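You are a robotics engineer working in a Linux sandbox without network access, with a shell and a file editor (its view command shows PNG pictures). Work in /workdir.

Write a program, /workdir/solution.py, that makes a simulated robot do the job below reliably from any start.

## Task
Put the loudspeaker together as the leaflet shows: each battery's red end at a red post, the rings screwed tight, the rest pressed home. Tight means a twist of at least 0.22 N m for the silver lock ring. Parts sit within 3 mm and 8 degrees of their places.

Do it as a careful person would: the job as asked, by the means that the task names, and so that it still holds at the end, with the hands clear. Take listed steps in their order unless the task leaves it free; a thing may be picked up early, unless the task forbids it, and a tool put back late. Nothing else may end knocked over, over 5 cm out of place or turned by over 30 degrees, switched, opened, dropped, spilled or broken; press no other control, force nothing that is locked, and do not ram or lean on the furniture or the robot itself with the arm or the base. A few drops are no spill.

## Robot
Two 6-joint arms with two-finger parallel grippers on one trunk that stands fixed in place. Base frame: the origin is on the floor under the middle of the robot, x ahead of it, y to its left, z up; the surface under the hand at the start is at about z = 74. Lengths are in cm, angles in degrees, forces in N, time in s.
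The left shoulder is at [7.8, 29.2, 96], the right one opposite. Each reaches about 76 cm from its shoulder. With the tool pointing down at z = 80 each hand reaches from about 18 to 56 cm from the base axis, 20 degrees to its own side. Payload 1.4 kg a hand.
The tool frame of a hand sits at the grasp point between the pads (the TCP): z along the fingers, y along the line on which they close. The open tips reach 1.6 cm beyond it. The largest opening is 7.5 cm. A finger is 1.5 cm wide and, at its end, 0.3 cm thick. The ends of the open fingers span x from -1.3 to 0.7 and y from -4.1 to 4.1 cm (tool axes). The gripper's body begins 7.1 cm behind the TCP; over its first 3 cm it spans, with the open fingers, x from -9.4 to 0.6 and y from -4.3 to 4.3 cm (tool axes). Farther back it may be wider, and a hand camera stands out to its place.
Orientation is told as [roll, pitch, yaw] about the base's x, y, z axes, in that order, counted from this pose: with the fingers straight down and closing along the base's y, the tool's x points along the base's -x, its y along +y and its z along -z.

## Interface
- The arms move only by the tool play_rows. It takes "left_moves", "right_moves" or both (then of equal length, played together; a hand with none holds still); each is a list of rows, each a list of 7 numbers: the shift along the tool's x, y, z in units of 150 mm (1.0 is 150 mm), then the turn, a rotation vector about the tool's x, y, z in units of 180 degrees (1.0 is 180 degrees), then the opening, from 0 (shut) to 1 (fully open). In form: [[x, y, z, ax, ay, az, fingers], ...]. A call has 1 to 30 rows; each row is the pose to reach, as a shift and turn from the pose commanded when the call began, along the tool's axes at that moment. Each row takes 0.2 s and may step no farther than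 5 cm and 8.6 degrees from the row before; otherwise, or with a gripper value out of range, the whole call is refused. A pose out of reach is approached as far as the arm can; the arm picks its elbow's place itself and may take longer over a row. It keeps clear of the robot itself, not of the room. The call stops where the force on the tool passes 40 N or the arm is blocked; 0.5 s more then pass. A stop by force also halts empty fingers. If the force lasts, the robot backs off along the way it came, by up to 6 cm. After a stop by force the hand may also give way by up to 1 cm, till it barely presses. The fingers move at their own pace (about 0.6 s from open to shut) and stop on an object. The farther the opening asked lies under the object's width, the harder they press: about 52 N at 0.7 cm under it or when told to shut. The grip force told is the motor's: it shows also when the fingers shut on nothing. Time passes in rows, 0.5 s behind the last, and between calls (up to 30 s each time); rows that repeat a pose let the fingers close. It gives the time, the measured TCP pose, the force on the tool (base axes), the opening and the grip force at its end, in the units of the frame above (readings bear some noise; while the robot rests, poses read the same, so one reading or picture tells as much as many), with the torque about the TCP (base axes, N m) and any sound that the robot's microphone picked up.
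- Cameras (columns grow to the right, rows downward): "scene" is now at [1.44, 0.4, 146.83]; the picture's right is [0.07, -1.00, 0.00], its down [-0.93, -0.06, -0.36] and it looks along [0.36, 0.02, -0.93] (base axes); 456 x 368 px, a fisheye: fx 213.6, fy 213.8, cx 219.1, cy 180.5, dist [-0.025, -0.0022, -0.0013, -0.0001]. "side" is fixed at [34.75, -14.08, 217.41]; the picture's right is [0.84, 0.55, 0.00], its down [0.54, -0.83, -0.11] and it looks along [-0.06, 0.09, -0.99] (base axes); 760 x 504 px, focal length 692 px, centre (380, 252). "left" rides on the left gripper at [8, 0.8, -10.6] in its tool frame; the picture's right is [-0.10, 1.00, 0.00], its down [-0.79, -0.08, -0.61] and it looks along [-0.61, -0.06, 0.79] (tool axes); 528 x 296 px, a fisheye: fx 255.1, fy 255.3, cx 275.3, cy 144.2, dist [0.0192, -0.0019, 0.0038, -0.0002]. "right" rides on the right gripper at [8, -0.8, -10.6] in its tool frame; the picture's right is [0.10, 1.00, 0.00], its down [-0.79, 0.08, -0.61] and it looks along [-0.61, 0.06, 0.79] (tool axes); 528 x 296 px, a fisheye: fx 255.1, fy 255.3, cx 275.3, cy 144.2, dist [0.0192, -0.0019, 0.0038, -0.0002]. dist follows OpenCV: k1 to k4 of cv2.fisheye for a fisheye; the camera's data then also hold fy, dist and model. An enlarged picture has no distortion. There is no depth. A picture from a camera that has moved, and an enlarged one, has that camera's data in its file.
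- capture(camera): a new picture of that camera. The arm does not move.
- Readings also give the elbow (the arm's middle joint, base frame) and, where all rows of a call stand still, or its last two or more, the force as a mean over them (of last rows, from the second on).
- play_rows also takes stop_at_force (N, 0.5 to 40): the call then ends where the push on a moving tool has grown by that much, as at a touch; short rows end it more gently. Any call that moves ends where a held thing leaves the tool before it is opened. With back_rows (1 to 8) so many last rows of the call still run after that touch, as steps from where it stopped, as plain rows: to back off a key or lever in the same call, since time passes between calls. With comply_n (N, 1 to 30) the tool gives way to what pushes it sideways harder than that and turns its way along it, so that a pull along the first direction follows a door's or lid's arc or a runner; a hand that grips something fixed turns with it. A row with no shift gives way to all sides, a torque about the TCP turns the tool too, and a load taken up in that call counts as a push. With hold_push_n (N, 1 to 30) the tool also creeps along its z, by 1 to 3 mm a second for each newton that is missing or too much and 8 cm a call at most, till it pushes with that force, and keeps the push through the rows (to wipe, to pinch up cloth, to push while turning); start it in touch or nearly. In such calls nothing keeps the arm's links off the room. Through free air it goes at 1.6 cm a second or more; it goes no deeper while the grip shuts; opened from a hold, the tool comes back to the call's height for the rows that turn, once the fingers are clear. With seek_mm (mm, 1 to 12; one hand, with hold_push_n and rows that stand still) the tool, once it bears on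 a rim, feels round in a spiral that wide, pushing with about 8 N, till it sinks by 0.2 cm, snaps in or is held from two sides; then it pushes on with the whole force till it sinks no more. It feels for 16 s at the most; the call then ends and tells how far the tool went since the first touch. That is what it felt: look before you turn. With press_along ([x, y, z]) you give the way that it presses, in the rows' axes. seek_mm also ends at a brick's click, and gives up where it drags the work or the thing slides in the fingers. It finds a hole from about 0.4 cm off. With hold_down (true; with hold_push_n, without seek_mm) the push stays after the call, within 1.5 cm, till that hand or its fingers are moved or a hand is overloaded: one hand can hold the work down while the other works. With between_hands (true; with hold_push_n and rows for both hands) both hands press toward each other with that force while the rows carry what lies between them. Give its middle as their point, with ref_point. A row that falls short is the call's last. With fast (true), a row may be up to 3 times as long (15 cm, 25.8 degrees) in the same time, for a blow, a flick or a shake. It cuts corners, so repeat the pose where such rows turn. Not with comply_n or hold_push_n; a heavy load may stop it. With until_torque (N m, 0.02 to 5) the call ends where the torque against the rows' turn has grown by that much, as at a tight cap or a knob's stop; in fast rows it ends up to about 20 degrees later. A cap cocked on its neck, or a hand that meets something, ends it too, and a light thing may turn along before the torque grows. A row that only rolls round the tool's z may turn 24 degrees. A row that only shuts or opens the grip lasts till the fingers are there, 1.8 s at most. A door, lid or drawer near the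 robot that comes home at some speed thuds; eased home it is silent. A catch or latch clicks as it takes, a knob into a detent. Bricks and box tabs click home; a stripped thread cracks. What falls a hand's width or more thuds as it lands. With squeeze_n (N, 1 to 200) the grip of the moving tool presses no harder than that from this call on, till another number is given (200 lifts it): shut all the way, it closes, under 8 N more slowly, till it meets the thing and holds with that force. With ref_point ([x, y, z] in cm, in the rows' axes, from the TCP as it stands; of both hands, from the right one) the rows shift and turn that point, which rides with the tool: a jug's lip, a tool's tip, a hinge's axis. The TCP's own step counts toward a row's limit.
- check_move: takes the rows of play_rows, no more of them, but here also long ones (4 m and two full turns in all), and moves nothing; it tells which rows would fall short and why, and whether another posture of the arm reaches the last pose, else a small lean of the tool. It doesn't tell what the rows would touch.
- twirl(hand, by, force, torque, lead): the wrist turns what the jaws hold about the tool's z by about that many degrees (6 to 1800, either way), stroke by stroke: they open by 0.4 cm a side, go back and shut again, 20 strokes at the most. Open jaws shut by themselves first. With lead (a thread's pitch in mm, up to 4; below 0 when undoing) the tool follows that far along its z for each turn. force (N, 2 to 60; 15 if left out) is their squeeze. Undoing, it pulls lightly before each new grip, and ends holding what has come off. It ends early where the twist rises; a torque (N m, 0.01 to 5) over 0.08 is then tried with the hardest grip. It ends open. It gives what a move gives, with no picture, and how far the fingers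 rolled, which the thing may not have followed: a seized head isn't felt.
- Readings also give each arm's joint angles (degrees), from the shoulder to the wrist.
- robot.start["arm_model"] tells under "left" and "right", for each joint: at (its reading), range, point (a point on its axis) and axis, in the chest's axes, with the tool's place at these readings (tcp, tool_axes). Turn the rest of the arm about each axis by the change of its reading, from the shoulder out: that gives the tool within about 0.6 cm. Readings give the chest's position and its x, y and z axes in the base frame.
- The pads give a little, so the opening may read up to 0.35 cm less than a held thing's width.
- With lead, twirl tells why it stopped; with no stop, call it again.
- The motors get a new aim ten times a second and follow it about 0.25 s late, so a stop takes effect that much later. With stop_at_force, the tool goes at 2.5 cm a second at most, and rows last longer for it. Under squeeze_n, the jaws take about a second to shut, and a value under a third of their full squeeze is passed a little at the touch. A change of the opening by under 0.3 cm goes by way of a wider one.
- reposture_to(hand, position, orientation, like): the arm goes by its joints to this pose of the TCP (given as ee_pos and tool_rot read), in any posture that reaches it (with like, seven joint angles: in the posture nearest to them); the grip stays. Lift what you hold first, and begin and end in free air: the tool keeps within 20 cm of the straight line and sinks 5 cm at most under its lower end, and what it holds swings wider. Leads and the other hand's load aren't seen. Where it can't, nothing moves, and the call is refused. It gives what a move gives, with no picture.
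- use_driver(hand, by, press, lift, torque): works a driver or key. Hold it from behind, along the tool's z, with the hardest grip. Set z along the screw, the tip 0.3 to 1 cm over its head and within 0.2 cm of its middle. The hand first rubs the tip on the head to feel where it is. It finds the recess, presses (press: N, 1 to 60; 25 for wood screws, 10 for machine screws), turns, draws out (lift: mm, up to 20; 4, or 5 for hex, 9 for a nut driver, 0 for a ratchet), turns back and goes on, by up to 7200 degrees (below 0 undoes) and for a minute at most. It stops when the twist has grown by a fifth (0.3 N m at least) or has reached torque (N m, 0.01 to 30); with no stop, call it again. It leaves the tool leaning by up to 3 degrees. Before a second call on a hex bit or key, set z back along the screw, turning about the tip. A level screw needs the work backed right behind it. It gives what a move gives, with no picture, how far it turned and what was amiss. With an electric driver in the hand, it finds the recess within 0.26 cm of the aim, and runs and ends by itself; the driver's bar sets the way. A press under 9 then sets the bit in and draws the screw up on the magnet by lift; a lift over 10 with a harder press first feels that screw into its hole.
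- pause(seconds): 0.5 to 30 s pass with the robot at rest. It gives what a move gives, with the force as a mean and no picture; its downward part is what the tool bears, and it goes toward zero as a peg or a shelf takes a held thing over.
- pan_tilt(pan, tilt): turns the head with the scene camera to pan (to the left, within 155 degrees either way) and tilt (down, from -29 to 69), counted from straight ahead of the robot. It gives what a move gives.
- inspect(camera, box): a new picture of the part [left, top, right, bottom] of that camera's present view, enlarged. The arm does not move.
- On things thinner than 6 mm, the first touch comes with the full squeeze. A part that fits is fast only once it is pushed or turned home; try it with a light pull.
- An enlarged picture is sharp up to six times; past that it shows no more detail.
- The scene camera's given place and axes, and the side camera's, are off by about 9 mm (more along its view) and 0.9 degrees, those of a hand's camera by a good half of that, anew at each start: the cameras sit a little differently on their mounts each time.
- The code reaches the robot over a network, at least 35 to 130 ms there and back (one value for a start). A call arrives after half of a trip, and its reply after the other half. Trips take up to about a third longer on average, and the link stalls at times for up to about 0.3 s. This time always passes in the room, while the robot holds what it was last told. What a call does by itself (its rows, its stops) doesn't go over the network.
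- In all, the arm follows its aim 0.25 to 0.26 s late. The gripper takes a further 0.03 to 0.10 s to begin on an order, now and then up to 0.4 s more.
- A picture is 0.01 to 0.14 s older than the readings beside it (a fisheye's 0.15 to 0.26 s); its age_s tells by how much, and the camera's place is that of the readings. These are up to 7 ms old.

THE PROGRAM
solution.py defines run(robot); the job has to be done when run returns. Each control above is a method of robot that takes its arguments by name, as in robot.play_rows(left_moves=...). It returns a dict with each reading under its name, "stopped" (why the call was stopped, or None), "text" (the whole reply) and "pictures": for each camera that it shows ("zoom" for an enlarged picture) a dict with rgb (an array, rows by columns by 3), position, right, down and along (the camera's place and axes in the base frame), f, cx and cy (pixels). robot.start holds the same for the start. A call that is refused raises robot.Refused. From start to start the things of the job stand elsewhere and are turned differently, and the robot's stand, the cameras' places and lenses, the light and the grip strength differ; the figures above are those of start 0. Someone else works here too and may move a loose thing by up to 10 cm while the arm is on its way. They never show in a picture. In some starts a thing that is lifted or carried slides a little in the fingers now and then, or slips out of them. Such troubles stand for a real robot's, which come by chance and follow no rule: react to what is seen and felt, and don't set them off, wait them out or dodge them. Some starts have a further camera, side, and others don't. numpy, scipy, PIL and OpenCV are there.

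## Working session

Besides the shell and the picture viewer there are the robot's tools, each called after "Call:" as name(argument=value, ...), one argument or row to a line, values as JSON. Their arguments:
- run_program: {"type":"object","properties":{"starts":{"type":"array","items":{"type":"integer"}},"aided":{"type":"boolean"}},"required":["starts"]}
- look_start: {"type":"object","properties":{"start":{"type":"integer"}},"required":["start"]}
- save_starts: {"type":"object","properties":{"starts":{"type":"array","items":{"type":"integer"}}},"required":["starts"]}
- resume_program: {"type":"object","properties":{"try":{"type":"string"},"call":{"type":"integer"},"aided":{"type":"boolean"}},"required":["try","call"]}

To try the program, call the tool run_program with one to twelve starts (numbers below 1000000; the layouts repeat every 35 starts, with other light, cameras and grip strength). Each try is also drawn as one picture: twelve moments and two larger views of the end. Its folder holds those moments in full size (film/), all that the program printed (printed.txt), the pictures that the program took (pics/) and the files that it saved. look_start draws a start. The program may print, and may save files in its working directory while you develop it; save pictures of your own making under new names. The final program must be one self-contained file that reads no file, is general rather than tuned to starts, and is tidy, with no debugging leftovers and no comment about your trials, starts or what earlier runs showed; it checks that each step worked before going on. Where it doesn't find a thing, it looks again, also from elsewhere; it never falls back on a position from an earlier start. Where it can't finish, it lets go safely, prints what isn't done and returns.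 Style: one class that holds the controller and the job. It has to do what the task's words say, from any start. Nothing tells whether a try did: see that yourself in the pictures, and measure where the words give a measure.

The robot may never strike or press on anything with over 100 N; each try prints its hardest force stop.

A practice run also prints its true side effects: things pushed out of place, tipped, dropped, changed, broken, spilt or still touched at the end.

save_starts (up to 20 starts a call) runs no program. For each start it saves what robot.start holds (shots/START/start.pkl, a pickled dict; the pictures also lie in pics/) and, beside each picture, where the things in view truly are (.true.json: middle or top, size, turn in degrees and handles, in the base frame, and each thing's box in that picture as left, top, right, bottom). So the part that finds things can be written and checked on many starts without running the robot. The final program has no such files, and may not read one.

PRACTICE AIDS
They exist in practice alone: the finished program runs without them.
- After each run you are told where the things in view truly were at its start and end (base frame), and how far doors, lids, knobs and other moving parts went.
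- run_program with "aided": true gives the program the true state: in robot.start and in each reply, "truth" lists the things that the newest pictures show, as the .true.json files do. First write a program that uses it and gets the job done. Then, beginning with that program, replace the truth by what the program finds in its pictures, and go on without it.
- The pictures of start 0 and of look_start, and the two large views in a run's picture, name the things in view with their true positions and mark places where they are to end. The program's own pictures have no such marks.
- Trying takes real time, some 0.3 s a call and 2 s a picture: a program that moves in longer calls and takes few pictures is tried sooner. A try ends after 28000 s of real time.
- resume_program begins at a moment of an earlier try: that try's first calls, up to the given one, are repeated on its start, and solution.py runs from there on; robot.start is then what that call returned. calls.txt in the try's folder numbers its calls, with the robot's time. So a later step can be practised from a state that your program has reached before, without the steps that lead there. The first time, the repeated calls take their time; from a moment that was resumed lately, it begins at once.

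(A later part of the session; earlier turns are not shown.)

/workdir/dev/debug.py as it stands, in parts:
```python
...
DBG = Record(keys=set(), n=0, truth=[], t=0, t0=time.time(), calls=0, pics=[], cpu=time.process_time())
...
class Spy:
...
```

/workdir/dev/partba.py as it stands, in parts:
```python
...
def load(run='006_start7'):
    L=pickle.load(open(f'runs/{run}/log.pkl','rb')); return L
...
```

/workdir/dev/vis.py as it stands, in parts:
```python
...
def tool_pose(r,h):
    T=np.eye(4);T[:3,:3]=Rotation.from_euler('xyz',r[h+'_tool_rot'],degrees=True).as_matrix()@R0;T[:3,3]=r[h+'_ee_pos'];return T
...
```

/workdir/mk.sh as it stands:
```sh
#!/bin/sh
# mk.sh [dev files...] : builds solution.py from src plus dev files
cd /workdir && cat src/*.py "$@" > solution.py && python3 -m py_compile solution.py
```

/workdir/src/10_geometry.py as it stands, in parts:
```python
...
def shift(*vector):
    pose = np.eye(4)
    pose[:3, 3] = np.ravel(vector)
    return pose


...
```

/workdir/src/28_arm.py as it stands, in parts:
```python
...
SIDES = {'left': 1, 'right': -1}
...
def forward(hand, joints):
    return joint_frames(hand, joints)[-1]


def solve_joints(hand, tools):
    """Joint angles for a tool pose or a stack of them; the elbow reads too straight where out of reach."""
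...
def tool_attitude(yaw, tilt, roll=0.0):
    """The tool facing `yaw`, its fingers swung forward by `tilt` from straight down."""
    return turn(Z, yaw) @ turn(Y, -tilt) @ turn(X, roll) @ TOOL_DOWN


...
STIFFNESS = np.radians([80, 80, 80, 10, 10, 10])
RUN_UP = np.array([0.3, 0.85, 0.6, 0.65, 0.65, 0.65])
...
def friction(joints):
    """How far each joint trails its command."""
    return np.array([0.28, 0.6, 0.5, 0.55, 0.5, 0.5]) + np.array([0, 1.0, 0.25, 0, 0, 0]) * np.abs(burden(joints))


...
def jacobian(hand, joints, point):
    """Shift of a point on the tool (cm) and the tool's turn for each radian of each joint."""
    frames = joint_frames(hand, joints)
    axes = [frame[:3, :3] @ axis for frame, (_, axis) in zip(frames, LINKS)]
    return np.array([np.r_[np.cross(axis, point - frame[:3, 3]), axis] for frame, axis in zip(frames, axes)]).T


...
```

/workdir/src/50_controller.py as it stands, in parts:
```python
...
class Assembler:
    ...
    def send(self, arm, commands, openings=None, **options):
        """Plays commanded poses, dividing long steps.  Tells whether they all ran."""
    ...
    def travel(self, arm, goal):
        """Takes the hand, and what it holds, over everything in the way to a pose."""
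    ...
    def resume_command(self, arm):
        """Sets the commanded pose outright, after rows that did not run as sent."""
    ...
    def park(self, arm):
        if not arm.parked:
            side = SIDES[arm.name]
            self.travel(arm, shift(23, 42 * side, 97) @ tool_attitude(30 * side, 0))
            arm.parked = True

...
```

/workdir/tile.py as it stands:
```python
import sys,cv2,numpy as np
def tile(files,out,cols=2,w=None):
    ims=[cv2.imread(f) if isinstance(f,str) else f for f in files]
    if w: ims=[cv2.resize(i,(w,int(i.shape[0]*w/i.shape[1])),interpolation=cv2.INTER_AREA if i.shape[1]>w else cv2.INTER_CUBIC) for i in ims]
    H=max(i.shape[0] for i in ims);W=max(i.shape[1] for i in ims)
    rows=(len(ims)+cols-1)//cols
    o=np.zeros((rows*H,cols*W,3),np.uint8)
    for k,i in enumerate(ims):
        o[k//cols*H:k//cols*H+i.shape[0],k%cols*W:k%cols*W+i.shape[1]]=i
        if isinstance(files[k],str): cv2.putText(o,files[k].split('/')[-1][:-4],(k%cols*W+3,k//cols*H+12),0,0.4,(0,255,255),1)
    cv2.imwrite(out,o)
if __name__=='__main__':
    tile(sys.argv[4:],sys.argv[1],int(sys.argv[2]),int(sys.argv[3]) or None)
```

```bash
cd /workdir && cat > /tmp/a.py <<'EOF'
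exec(open('dev/vis.py').read())
for s in (0,11):
    l=pickle.load(open(f'runs/013_start{s}/log.pkl','rb'))
    for t,v in l.items():
        q0=v[0][0]; Q=np.array([e[1] for e in v]); P=np.array([forward('left',q)[:3,3] for q in Q])-forward('left',q0)[:3,3]
        print(s,t.ljust(7),'lag',(q0-Q[1:]).mean(0),'sd',Q[1:].std(0),'xyz',P[1:].mean(0),'sd',P[1:].std(0))
    v=l['allA']; print(np.array([np.r_[e[0]-e[1],forward('left',e[1])[:3,3]] for e in v]))
EOF
python3 /tmp/a.py
```

```text
0 allA    lag [0.21 1.23 0.6  0.59 0.66 0.61] sd [0.11 0.27 0.52 0.36 0.11 0.11] xyz [ 0.52 -0.72  1.23] sd [0.13 0.1  0.13]
0 allB    lag [0.24 1.46 0.26 0.71 0.64 0.53] sd [0.02 0.18 0.46 0.16 0.06 0.09] xyz [ 0.43 -0.69  1.26] sd [0.13 0.11 0.17]
0 allC    lag [ 0.19  1.28 -0.09  0.73  0.71  0.54] sd [0.27 0.24 0.45 0.26 0.1  0.29] xyz [ 0.26 -0.55  0.96] sd [0.16 0.18 0.07]
0 allD    lag [0.26 1.17 0.63 0.54 0.62 0.46] sd [0.17 0.21 0.46 0.39 0.07 0.15] xyz [ 0.48 -0.75  1.2 ] sd [0.11 0.12 0.13]
0 allE    lag [0.32 1.27 0.65 0.53 0.59 0.39] sd [0.05 0.1  0.17 0.16 0.1  0.16] xyz [ 0.47 -0.79  1.28] sd [0.08 0.07 0.07]
0 wristA  lag [0.25 1.15 0.02 0.78 0.68 0.53] sd [0.02 0.06 0.16 0.15 0.1  0.09] xyz [ 0.28 -0.62  0.91] sd [0.07 0.05 0.08]
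0 wristC  lag [ 0.16  1.   -0.14  0.74  0.75  0.55] sd [0.03 0.05 0.06 0.13 0.09 0.07] xyz [ 0.21 -0.5   0.72] sd [0.03 0.05 0.02]
0 wristD  lag [ 0.11  0.97 -0.17  0.76  0.61  0.81] sd [0.03 0.04 0.08 0.17 0.06 0.12] xyz [ 0.25 -0.41  0.68] sd [0.04 0.03 0.01]
0 j2A     lag [ 0.17  1.01 -0.29  0.32  0.52  0.15] sd [0.05 0.42 0.22 0.07 0.02 0.03] xyz [ 0.01 -0.34  0.65] sd [0.07 0.07 0.29]
0 j2C     lag [ 0.1   1.07  0.07 -0.11  0.42  0.12] sd [0.07 0.27 0.58 0.23 0.02 0.05] xyz [ 0.08 -0.28  0.85] sd [0.18 0.1  0.22]
0 j2D     lag [ 0.13  1.29 -0.31  0.15  0.41  0.13] sd [0.06 0.26 0.44 0.3  0.01 0.03] xyz [ 0.03 -0.27  0.86] sd [0.09 0.04 0.15]
0 j13A    lag [ 0.25  0.99  0.55 -0.01  0.34  0.11] sd [0.1  0.06 0.54 0.03 0.03 0.04] xyz [ 0.25 -0.52  1.  ] sd [0.21 0.22 0.28]
0 j13C    lag [0.37 0.77 0.63 0.17 0.31 0.07] sd [0.16 0.17 0.68 0.24 0.03 0.02] xyz [ 0.26 -0.63  0.88] sd [0.3  0.12 0.29]
0 j13D    lag [0.25 0.56 0.62 0.15 0.33 0.07] sd [0.02 0.06 0.37 0.25 0.04 0.02] xyz [ 0.27 -0.53  0.71] sd [0.1  0.07 0.12]
0 rest    lag [ 0.23  0.55  0.65 -0.13  0.29  0.01] sd [0.01 0.04 0.06 0.06 0.01 0.03] xyz [ 0.2  -0.45  0.71] sd [0.   0.01 0.01]
[[ 0.39  1.28  0.59  0.39  0.54  0.43 44.55  3.86 84.59]
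 [ 0.    0.81  0.84  0.41  0.72  0.71 44.75  4.07 84.34]
 [ 0.12  1.01  1.37  0.28  0.86  0.6  44.89  3.8  84.74]
 [ 0.23  1.37  0.59  0.7   0.59  0.68 44.75  3.89 84.67]
 [ 0.26  1.68 -0.38  1.16  0.69  0.66 44.51  3.99 84.48]
 [ 0.34  1.24  0.54  0.88  0.51  0.38 44.72  3.8  84.55]
 [ 0.29  1.28  0.65  0.13  0.59  0.62 44.53  3.97 84.61]]
11 allA    lag [0.29 1.3  0.66 0.52 0.52 0.55] sd [0.08 0.28 0.71 0.3  0.1  0.16] xyz [ 0.56 -0.71  1.67] sd [0.17 0.12 0.21]
11 allB    lag [ 0.22  1.56 -0.12  0.84  0.62  0.55] sd [0.02 0.19 0.55 0.18 0.1  0.1 ] xyz [ 0.43 -0.61  1.51] sd [0.19 0.1  0.26]
11 allC    lag [ 0.28  1.26 -0.25  0.98  0.61  0.53] sd [0.19 0.28 0.57 0.39 0.12 0.13] xyz [ 0.35 -0.64  1.17] sd [0.11 0.16 0.17]
11 allD    lag [0.25 1.39 0.42 0.56 0.64 0.6 ] sd [0.06 0.4  0.8  0.56 0.1  0.08] xyz [ 0.5  -0.68  1.63] sd [0.12 0.05 0.14]
11 allE    lag [0.22 1.32 0.39 0.44 0.67 0.64] sd [0.04 0.13 0.68 0.18 0.14 0.07] xyz [ 0.44 -0.62  1.52] sd [0.21 0.09 0.27]
11 wristA  lag [ 0.19  1.28 -0.32  0.69  0.52  0.58] sd [0.03 0.06 0.05 0.15 0.09 0.15] xyz [ 0.27 -0.47  1.11] sd [0.07 0.04 0.06]
11 wristC  lag [ 0.16  1.   -0.35  0.96  0.67  0.59] sd [0.03 0.08 0.15 0.37 0.2  0.11] xyz [ 0.31 -0.49  0.86] sd [0.13 0.07 0.03]
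11 wristD  lag [ 0.12  1.06 -0.77  0.97  0.64  0.68] sd [0.02 0.04 0.1  0.11 0.02 0.11] xyz [ 0.17 -0.37  0.69] sd [0.03 0.02 0.01]
11 j2A     lag [ 0.11  1.5  -0.48  0.35  0.5   0.4 ] sd [0.04 0.22 0.16 0.24 0.04 0.02] xyz [ 0.15 -0.33  1.19] sd [0.08 0.04 0.16]
11 j2C     lag [ 0.09  1.14 -0.12  0.01  0.26  0.27] sd [0.04 0.32 0.34 0.23 0.03 0.03] xyz [ 0.13 -0.22  1.01] sd [0.08 0.06 0.26]
11 j2D     lag [ 0.18  0.84  0.48 -0.4   0.22  0.22] sd [0.08 0.39 0.72 0.28 0.05 0.02] xyz [ 0.13 -0.31  1.02] sd [0.14 0.1  0.25]
11 j13A    lag [ 0.35  0.88  0.13 -0.06  0.22  0.21] sd [0.02 0.11 0.61 0.17 0.02 0.02] xyz [ 0.05 -0.46  0.91] sd [0.23 0.12 0.36]
11 j13C    lag [ 0.26  0.7   0.78 -0.26  0.23  0.23] sd [0.09 0.07 0.5  0.12 0.05 0.03] xyz [ 0.24 -0.45  1.07] sd [0.23 0.14 0.33]
11 j13D    lag [ 0.25  0.58  0.96 -0.16  0.21  0.2 ] sd [0.03 0.05 0.43 0.18 0.06 0.04] xyz [ 0.33 -0.48  1.06] sd [0.15 0.09 0.24]
11 rest    lag [ 0.25  0.4   1.47 -0.28  0.19  0.18] sd [0.01 0.02 0.02 0.01 0.   0.01] xyz [ 0.45 -0.54  1.16] sd [0.01 0.   0.01]
[[ 0.43  1.22  0.11  0.77  0.6   0.4  57.65  6.23 84.4 ]
 [ 0.42  1.11  1.34  0.52  0.38  0.31 58.05  6.12 84.96]
 [ 0.38  1.44  0.97  0.63  0.41  0.69 58.04  6.18 85.09]
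 [ 0.22  1.02  1.31  0.17  0.47  0.69 57.99  6.36 84.82]
 [ 0.24  1.11  0.55  0.48  0.61  0.57 57.79  6.39 84.51]
 [ 0.26  1.86 -0.75  1.08  0.65  0.35 57.6   6.43 84.56]
 [ 0.22  1.27  0.54  0.24  0.6   0.7  57.74  6.44 84.63]]
```

```bash
cd /workdir && cat > dev/e7.py <<'EOF'
def run(robot):
    job = Assembler(Spy(robot)); arm = job.arms[0]; log = {}
    job.park(job.arms[1]); job.travel(arm, shift(57, 7, 84) @ tool_attitude(-60, 22, 10))
    q0 = solve_joints(arm.name, arm.command); f = friction(q0); T0 = arm.command
    def rec(tag, q): log.setdefault(tag, []).append((q.copy(), arm.joints.copy(), {k: v for k, v in DBG.last.items() if k != 'pictures'}))
    def go(tag, qs, **k):
        job.send(arm, [forward(arm.name, q) for q in qs], **k); rec(tag, qs[-1])
    def rep(tag, q):
        arm.command = forward(arm.name, q); job.resume_command(arm); rec(tag, q)
    b = 2 * f + RUN_UP
    for k in range(10): go('A', [q0 - a * b for a in [1, 1, 0, 0, 0]]); go('Arest', [q0] * 3)
    for k in range(10): rep('Rb', q0 - b); rep('R', q0); go('Rrest', [q0] * 3)
    for k in range(10): go('Sb', [q0 - b] * 2); go('S', [q0 - a * b for a in [.5, 0]], stop_at_force=39); go('Srest', [q0] * 3)
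    for k in range(10): go('L', [q0 - a * b for a in [1, 1, *np.linspace(.7, 0, 20), 0]])
    for k in range(20): go('T', [q0 + 1e-3 * (k % 2)])
    for k in range(10): go('U', [q0 + 0.03 * (k % 2)] * 2)
    print(DBG.last['text'])
    pickle.dump(log, open('log.pkl', 'wb'))
EOF
./mk.sh dev/debug.py dev/e7.py
```

```text
(no output)
```

Call:
run_program(
  starts=[11],
  aided=true,
)

```text
start 11: the program ran to its end; ended at 208 s after 124 calls; force stops 0; side effects: none; picture: runs/014_start11/film.png
truly, at the start (base frame, cm): blue circuit board middle [39.4, 0.2, 77.9], turned -90.0 degrees; woofer middle [32.5, 8.1, 75.3], turned -19.0 degrees; woofer middle [37.8, -26.5, 76.4], turned -109.0 degrees; purple battery middle [48.3, 15.3, 76.0], turned -95.0 degrees; purple battery middle [39.4, -8.3, 76.0], turned -90.0 degrees; teal baffle middle [47.7, 0.2, 76.1], turned -90.0 degrees; silver lock ring middle [55.3, 24.8, 76.0], turned 139.0 degrees; round grille middle [65.4, 5.8, 75.4], turned 147.0 degrees; copper tweeter middle [40.4, 16.5, 76.0], turned -162.0 degrees; orange bumper middle [47.7, 33.2, 75.6], turned 71.0 degrees; silver lock ring middle [64.6, -21.6, 76.0], turned -82.0 degrees; round grille middle [32.1, -15.2, 74.5], turned -2.0 degrees; copper tweeter middle [48.6, -33.3, 74.9], turned 24.0 degrees; orange bumper middle [64.6, -7.0, 76.7], turned 156.0 degrees; white bass tube middle [38.2, 28.3, 76.2], turned 93.0 degrees; yellow knob middle [54.3, -28.2, 75.8], turned 140.0 degrees
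truly, at the end (base frame, cm): blue circuit board middle [39.4, 0.2, 77.9], turned -90.0 degrees; woofer middle [32.5, 8.1, 75.3], turned -19.0 degrees; woofer middle [37.8, -26.5, 76.4], turned -109.0 degrees; purple battery middle [48.3, 15.3, 76.0], turned -95.0 degrees; purple battery middle [39.4, -8.3, 76.0], turned -90.0 degrees; teal baffle middle [47.7, 0.2, 76.1], turned -90.0 degrees; silver lock ring middle [55.3, 24.8, 76.0], turned 139.0 degrees; round grille middle [65.4, 5.8, 75.4], turned 147.0 degrees; copper tweeter middle [40.4, 16.5, 76.0], turned -162.0 degrees; orange bumper middle [47.7, 33.2, 75.6], turned 71.0 degrees; silver lock ring middle [64.6, -21.6, 76.0], turned -82.0 degrees; round grille middle [32.1, -15.2, 74.5], turned -2.0 degrees; copper tweeter middle [48.6, -33.3, 74.9], turned 24.0 degrees; orange bumper middle [64.6, -7.0, 76.7], turned 156.0 degrees; white bass tube middle [38.2, 28.3, 76.2], turned 93.0 degrees; yellow knob middle [54.3, -28.2, 75.8], turned 140.0 degrees
t: 208.2
left_ee_pos: [57.68, 6.56, 84.34]
left_tool_rot: [10.6, -23.6, -61.6]
left_ft_force: [0.2, 0.2, 1.8]
left_moment: [0.0, 0.04, -0.04]
left_width: 7.51
left_grasp_force: 0.0
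left_joint angles: [25.4, 58.8, 0.0, 49.2, 46.6, 85.2, -32.9]
left_elbow: [28.14, 19.55, 109.62]
right_ee_pos: [22.74, -42.02, 96.89]
right_tool_rot: [-0.3, -0.3, -29.7]
right_ft_force: [0.1, -0.5, -0.6]
right_moment: [0.05, -0.02, 0.0]
right_width: 7.5
right_grasp_force: 0.0
right_joint angles: [-34.4, -5.1, 0.0, 111.9, 72.8, 90.3, -4.7]
right_elbow: [5.69, -29.96, 122.32]
left joints allow a turn about the tool's z of: [80.0, -150.0]
chest position: [-0.0, -0.02, 96.0]
chest axes: [[1.0, 0.0, 0.0], [0.0, 1.0, 0.0], [0.0, 0.0, 1.0]]
head pan, tilt: [-12.9, 51.6]
```

```bash
cd /workdir && cat > /tmp/a.py <<'EOF'
exec(open('dev/vis.py').read())
l=pickle.load(open(f'runs/014_start11/log.pkl','rb'))
for t,v in l.items():
    q0=v[0][0]; Q=np.array([e[1] for e in v]); P=np.array([forward('left',q)[:3,3] for q in Q])-forward('left',q0)[:3,3]
    print(t.ljust(7),'lag',(q0-Q[1:]).mean(0),'sd',Q[1:].std(0),'xyz',P[1:].mean(0),'sd',P[1:].std(0))
for t in ('Arest','Rrest','U'):
  for a,q,r in l[t]:
    J=jacobian('left',q,forward('left',q)[:3,3]); w=np.r_[np.array(r['left_ft_force'])/100,r['left_moment']]
    print(t,a-q,-J.T@w/STIFFNESS,np.delete(r['left_joint angles'],2)[1:4],q[1:4])
EOF
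python3 /tmp/a.py
```

```text
A       lag [0.25 1.53 0.06 0.84 0.61 0.57] sd [0.05 0.29 0.57 0.39 0.13 0.13] xyz [ 0.49 -0.66  1.59] sd [0.13 0.12 0.22]
Arest   lag [0.24 1.51 0.06 0.83 0.61 0.56] sd [0.05 0.29 0.58 0.39 0.09 0.16] xyz [ 0.49 -0.65  1.56] sd [0.13 0.12 0.21]
Rb      lag [-0.35 -2.13 -0.94 -0.98 -0.66 -0.7 ] sd [0.02 0.14 0.41 0.22 0.09 0.07] xyz [-0.83  0.96 -2.79] sd [0.1  0.06 0.16]
R       lag [0.24 1.44 0.62 0.66 0.64 0.63] sd [0.02 0.1  0.36 0.14 0.1  0.07] xyz [ 0.63 -0.72  1.79] sd [0.12 0.06 0.18]
Rrest   lag [0.22 1.35 0.44 0.57 0.58 0.52] sd [0.02 0.15 0.36 0.21 0.12 0.08] xyz [ 0.52 -0.64  1.59] sd [0.1  0.06 0.17]
Sb      lag [-0.29 -1.72 -1.   -0.53 -0.6  -0.61] sd [0.07 0.2  0.49 0.19 0.05 0.19] xyz [-0.64  0.79 -2.36] sd [0.13 0.06 0.17]
S       lag [0.25 1.6  0.12 0.95 0.69 0.51] sd [0.05 0.24 0.37 0.21 0.1  0.08] xyz [ 0.55 -0.72  1.7 ] sd [0.08 0.08 0.18]
Srest   lag [0.24 1.57 0.06 0.9  0.68 0.5 ] sd [0.06 0.27 0.35 0.28 0.13 0.11] xyz [ 0.51 -0.69  1.63] sd [0.09 0.08 0.18]
L       lag [0.24 1.3  0.57 0.38 0.64 0.63] sd [0.03 0.16 0.31 0.18 0.07 0.14] xyz [ 0.48 -0.65  1.6 ] sd [0.14 0.07 0.2 ]
T       lag [0.19 1.2  0.83 0.23 0.62 0.68] sd [0.02 0.09 0.14 0.09 0.04 0.03] xyz [ 0.54 -0.61  1.63] sd [0.03 0.03 0.07]
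U       lag [0.14 1.   0.75 0.18 0.58 0.66] sd [0.01 0.06 0.21 0.1  0.03 0.02] xyz [ 0.48 -0.52  1.39] sd [0.05 0.03 0.06]
Arest [0.37 1.41 0.07 1.08 0.5  0.44] [0.17 1.07 0.64 1.4  0.54 0.39] [58.5 49.5 45.8] [ 58.47 -40.44 -44.21]
Arest [0.31 1.57 0.44 0.97 0.66 0.57] [ 0.11  0.67  0.11 -1.81  0.3   0.15] [58.4 49.1 45.9] [ 58.31 -40.8  -44.1 ]
Arest [0.3  1.32 0.38 1.01 0.77 0.26] [ 0.43  0.45  0.02 -1.68  1.22  0.05] [58.5 49.3 45.9] [ 58.57 -40.75 -44.14]
Arest [0.26 1.49 0.04 0.71 0.56 0.34] [ 0.15  0.35 -0.27 -3.9   0.55 -0.15] [58.4 49.5 46.2] [ 58.39 -40.41 -43.85]
Arest [0.29 1.61 0.15 0.75 0.57 0.43] [ 0.22  0.68  0.17 -1.3   0.71  0.02] [58.2 49.7 46. ] [ 58.28 -40.52 -43.88]
Arest [ 0.23  0.86  1.2  -0.1   0.55  0.72] [0.18 0.82 0.65 2.51 0.46 0.51] [59.  48.5 46.9] [ 59.02 -41.57 -43.04]
Arest [ 0.22  1.82 -0.36  1.21  0.58  0.64] [0.23 0.85 0.47 0.8  0.4  0.45] [58.  50.1 45.6] [ 58.06 -40.01 -44.35]
Arest [ 0.22  1.78 -0.04  1.13  0.46  0.61] [0.39 1.26 0.66 0.74 0.96 0.12] [58.2 49.5 45.8] [ 58.1  -40.32 -44.26]
Arest [ 0.19  1.32 -0.2   0.61  0.72  0.7 ] [ 0.22 -0.02 -0.53 -4.74  0.54 -0.16] [58.6 49.8 46.3] [ 58.57 -40.17 -43.74]
Arest [ 0.13  1.79 -1.05  1.18  0.63  0.72] [0.47 1.06 0.89 3.53 1.39 0.4 ] [58.2 50.5 45.8] [ 58.1  -39.32 -44.31]
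Rrest [0.2  1.33 0.73 0.56 0.67 0.66] [-0.    0.67  0.01 -2.82  0.12 -0.06] [58.6 48.9 46.3] [ 58.55 -41.09 -43.7 ]
Rrest [0.21 1.18 0.26 0.38 0.68 0.48] [ -0.13  -0.77  -1.57 -11.2   -0.2   -0.72] [58.7 49.3 46.6] [ 58.7  -40.63 -43.52]
Rrest [0.22 1.31 0.47 0.52 0.72 0.53] [ 0.16  0.15 -0.49 -5.18  0.61 -0.11] [58.6 49.  46.5] [ 58.57 -40.84 -43.66]
Rrest [0.23 1.48 0.14 0.8  0.5  0.43] [ 0.32  0.55  0.05 -1.81  0.82  0.22] [58.5 49.3 46.2] [ 58.41 -40.51 -43.94]
Rrest [0.25 1.39 0.76 0.45 0.51 0.64] [-0.01  0.64  0.21 -0.78  0.01  0.21] [58.5 48.9 46.4] [ 58.5  -41.13 -43.58]
Rrest [0.21 1.47 0.71 0.74 0.7  0.48] [-0.31  1.05  0.67  1.72 -0.65  0.65] [58.4 48.9 46.1] [ 58.41 -41.08 -43.88]
Rrest [ 0.22  1.56 -0.02  0.87  0.55  0.53] [ 0.04  0.15 -0.47 -4.85  0.25 -0.4 ] [58.3 49.6 46.1] [ 58.32 -40.35 -44.  ]
Rrest [0.2  1.26 0.62 0.34 0.72 0.67] [ 0.2   0.37 -0.46 -5.87  0.59 -0.35] [58.6 49.1 46.5] [ 58.62 -40.99 -43.47]
Rrest [ 0.23  1.41 -0.06  0.72  0.51  0.51] [ 0.19  0.67  0.25 -0.63  0.43 -0.03] [58.5 49.6 46.3] [ 58.48 -40.31 -43.85]
Rrest [0.27 1.08 1.03 0.28 0.35 0.41] [ 0.39  0.27 -0.07 -1.86  1.01 -0.17] [58.8 48.5 46.6] [ 58.8  -41.4  -43.42]
U [0.18 1.17 0.64 0.24 0.58 0.64] [ 0.24  0.44  0.04 -1.55  0.73  0.01] [58.8 48.9 46.6] [ 58.71 -41.01 -43.38]
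U [0.18 0.99 1.01 0.15 0.62 0.7 ] [ 0.1   0.56  0.24 -0.19  0.49  0.12] [58.8 48.9 46.6] [ 58.93 -41.35 -43.25]
U [0.17 1.01 0.86 0.18 0.58 0.65] [-0.29  0.53  0.16 -0.76 -0.57  0.33] [58.8 48.9 46.6] [ 58.88 -41.23 -43.32]
U [0.17 1.05 0.83 0.26 0.62 0.71] [0.29 0.68 0.46 1.3  0.9  0.25] [58.8 48.9 46.6] [ 58.87 -41.17 -43.37]
U [ 0.15  0.86  1.09 -0.03  0.62  0.7 ] [ 0.17  0.42  0.16 -0.37  0.63  0.44] [58.8 48.9 46.6] [ 59.02 -41.45 -43.1 ]
U [0.15 1.03 0.79 0.19 0.62 0.67] [0.17 1.47 1.13 4.07 0.73 0.45] [58.8 49.  46.6] [ 58.88 -41.12 -43.3 ]
U [0.14 1.05 0.64 0.23 0.58 0.62] [-0.08  1.09  0.8   2.65 -0.01  0.52] [58.8 49.  46.6] [ 58.83 -41.01 -43.37]
U [0.16 1.12 0.54 0.35 0.61 0.66] [-0.05  1.    0.65  1.73  0.09  0.34] [58.8 49.  46.6] [ 58.79 -40.88 -43.45]
U [0.15 0.97 0.73 0.15 0.52 0.64] [-0.28  0.49  0.13 -1.01 -0.51  0.17] [58.8 49.  46.6] [ 58.92 -41.09 -43.28]
U [0.18 1.09 0.41 0.29 0.58 0.7 ] [-0.08  0.69  0.41  0.64 -0.16  0.29] [58.8 49.2 46.6] [ 58.82 -40.75 -43.4 ]
```

```bash
cd /workdir && python3 - <<'EOF'
exec(open('dev/vis.py').read())
l=pickle.load(open(f'runs/014_start11/log.pkl','rb')); r=l['U'][0][2]
for h in SIDES: print(h,r[h+'_joint angles'],solve_joints(h,tool_pose(r,h)))
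s=pickle.load(open('shots/3/start.pkl','rb'))
for h in SIDES: print(h,s[h+'_joint angles'],solve_joints(h,tool_pose(s,h)))
for k in range(4,8):
  s=pickle.load(open(f'shots/{k}/start.pkl','rb'))
  for h in SIDES: print(h,s[h+'_joint angles'],solve_joints(h,tool_pose(s,h)))
EOF
python3 tile.py v.png 3 528 runs/012_start11/f0{09,10,11}.jpg runs/012_start19/f0{09,10,11}.jpg
```

```text
left [25.4, 58.8, 0.0, 48.9, 46.6, 85.1, -32.9] [-25.42  58.71 -41.01 -43.38  -4.84 -32.88]
right [-34.4, -5.1, 0.0, 111.9, 72.8, 90.3, -4.7] [-34.45  -5.07  21.91 -17.16  -0.27   4.75]
left [16.8, 14.4, 0.0, 91.4, 75.3, 89.7, 16.4] [-16.79  14.36   1.38 -14.69  -0.31  16.39]
right [-27.0, 5.9, 0.0, 102.0, 72.4, 90.7, -26.3] [-26.94   5.88  12.06 -17.63  -0.71  26.34]
left [16.9, 14.5, 0.0, 91.2, 74.5, 89.5, 16.6] [-16.93  14.43   1.24 -15.53  -0.56  16.53]
right [-27.9, 6.3, 0.0, 89.4, 84.3, 90.7, -27.3] [-27.93   6.28  -0.63  -5.74  -0.62  27.34]
left [32.3, 17.4, 0.0, 82.4, 80.1, 89.3, 31.5] [-32.35  17.39  -7.59  -9.95  -0.62  31.55]
right [15.8, 12.9, 0.0, 93.1, 74.1, 89.3, 15.3] [ 15.83  12.83   3.15 -15.95   0.63 -15.43]
left [31.4, 15.7, 0.0, 89.4, 74.7, 89.3, 30.7] [-31.43  15.67  -0.51 -15.34  -0.7   30.73]
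right [33.8, 20.1, 0.0, 83.7, 76.1, 89.5, 33.0] [ 33.79  20.03  -6.22 -13.91   0.53 -32.99]
left [27.9, 11.1, 0.0, 96.9, 73.2, 89.4, 27.1] [-27.95  11.05   6.98 -16.87  -0.59  27.14]
right [27.9, 10.2, 0.0, 96.4, 73.5, 89.3, 27.4] [ 27.89  10.24   6.39 -16.5    0.63 -27.39]
```

View /workdir/v.png

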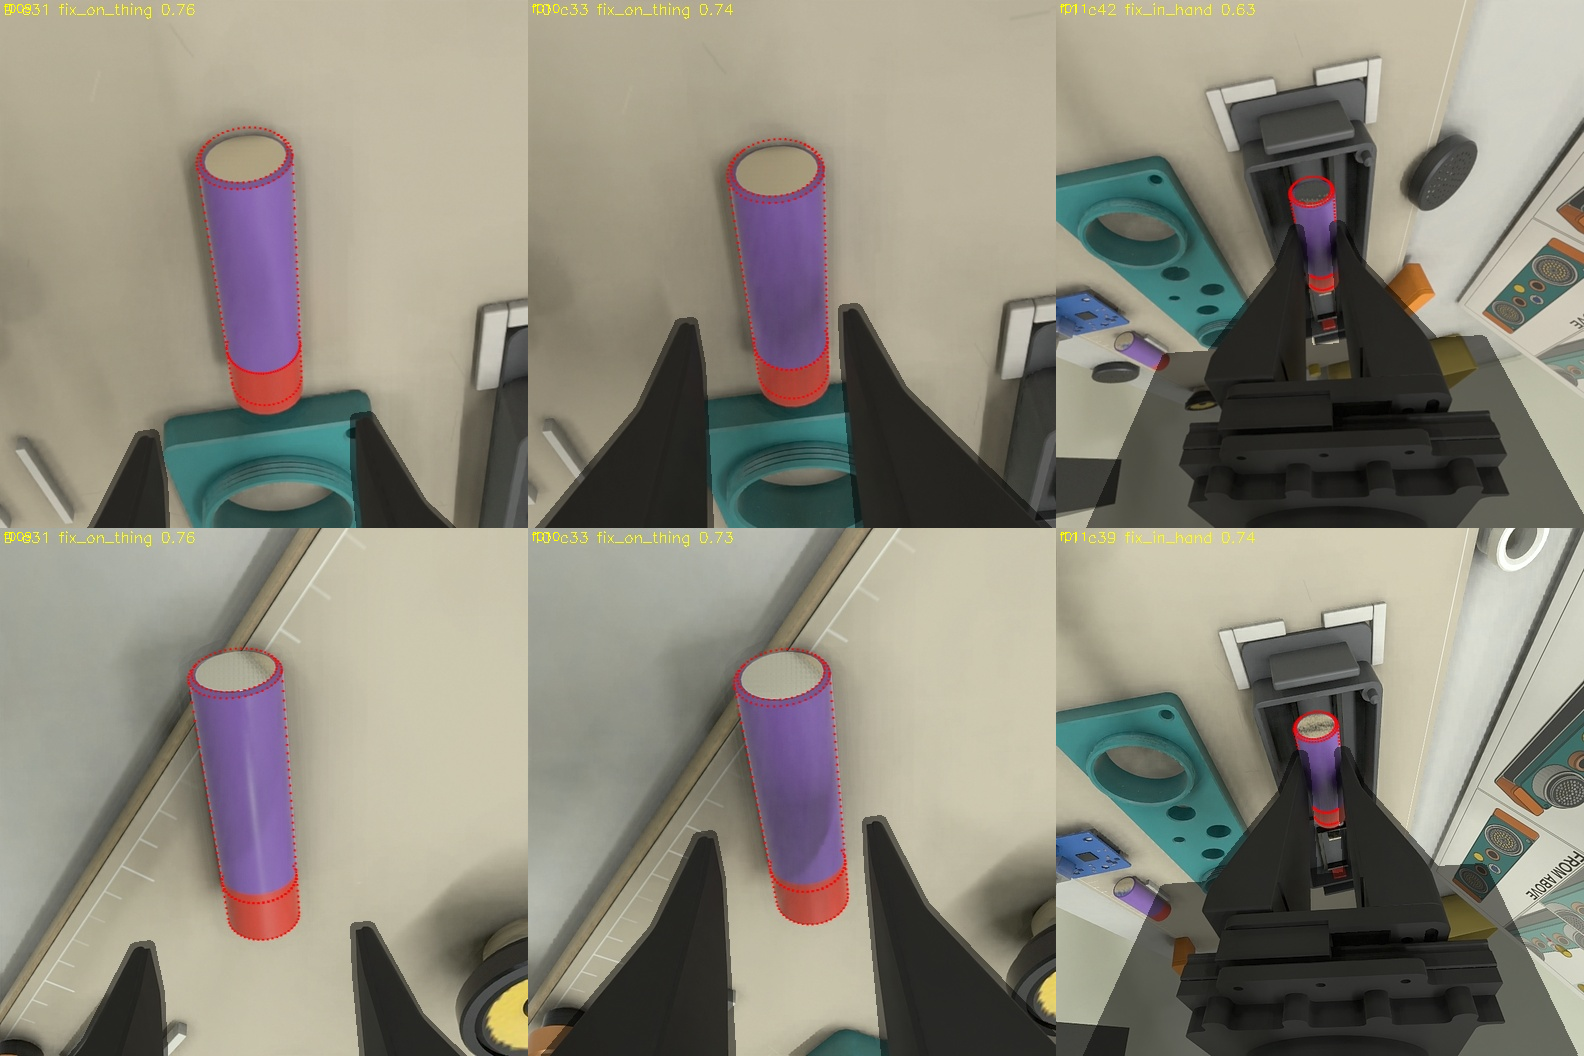

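```bash
cd /workdir && ls && wc -l src/*.py dev/*.py && cat mk.sh
```

```text
__pycache__
dev
dumptruth.py
kin0.py
mk.sh
pics
runs
shots
solution.py
src
start0
tile.py
v.png
v2.png
   235 src/10_geometry.py
   192 src/20_vision.py
    81 src/25_gripper.py
   127 src/28_arm.py
   117 src/30_parts.py
   128 src/35_planning.py
   315 src/50_controller.py
   146 src/60_handling.py
    37 dev/armfit.py
    68 dev/base.py
     1 dev/cfg.py
    68 dev/debug.py
    21 dev/e1.py
    40 dev/e2.py
    33 dev/e3.py
    28 dev/e4.py
    19 dev/e5.py
    15 dev/e6.py
    18 dev/e7.py
    44 dev/fingerba.py
    60 dev/kitba.py
    35 dev/lagfit.py
     9 dev/lagfit2.py
    49 dev/models.py
    21 dev/off.py
    47 dev/partba.py
    11 dev/plot.py
    10 dev/showlog.py
    15 dev/t.py
    26 dev/vis.py
    71 dev/x1.py
  2087 total
#!/bin/sh
# mk.sh [dev files...] : builds solution.py from src plus dev files
cd /workdir && cat src/*.py "$@" > solution.py && python3 -m py_compile solution.py
```

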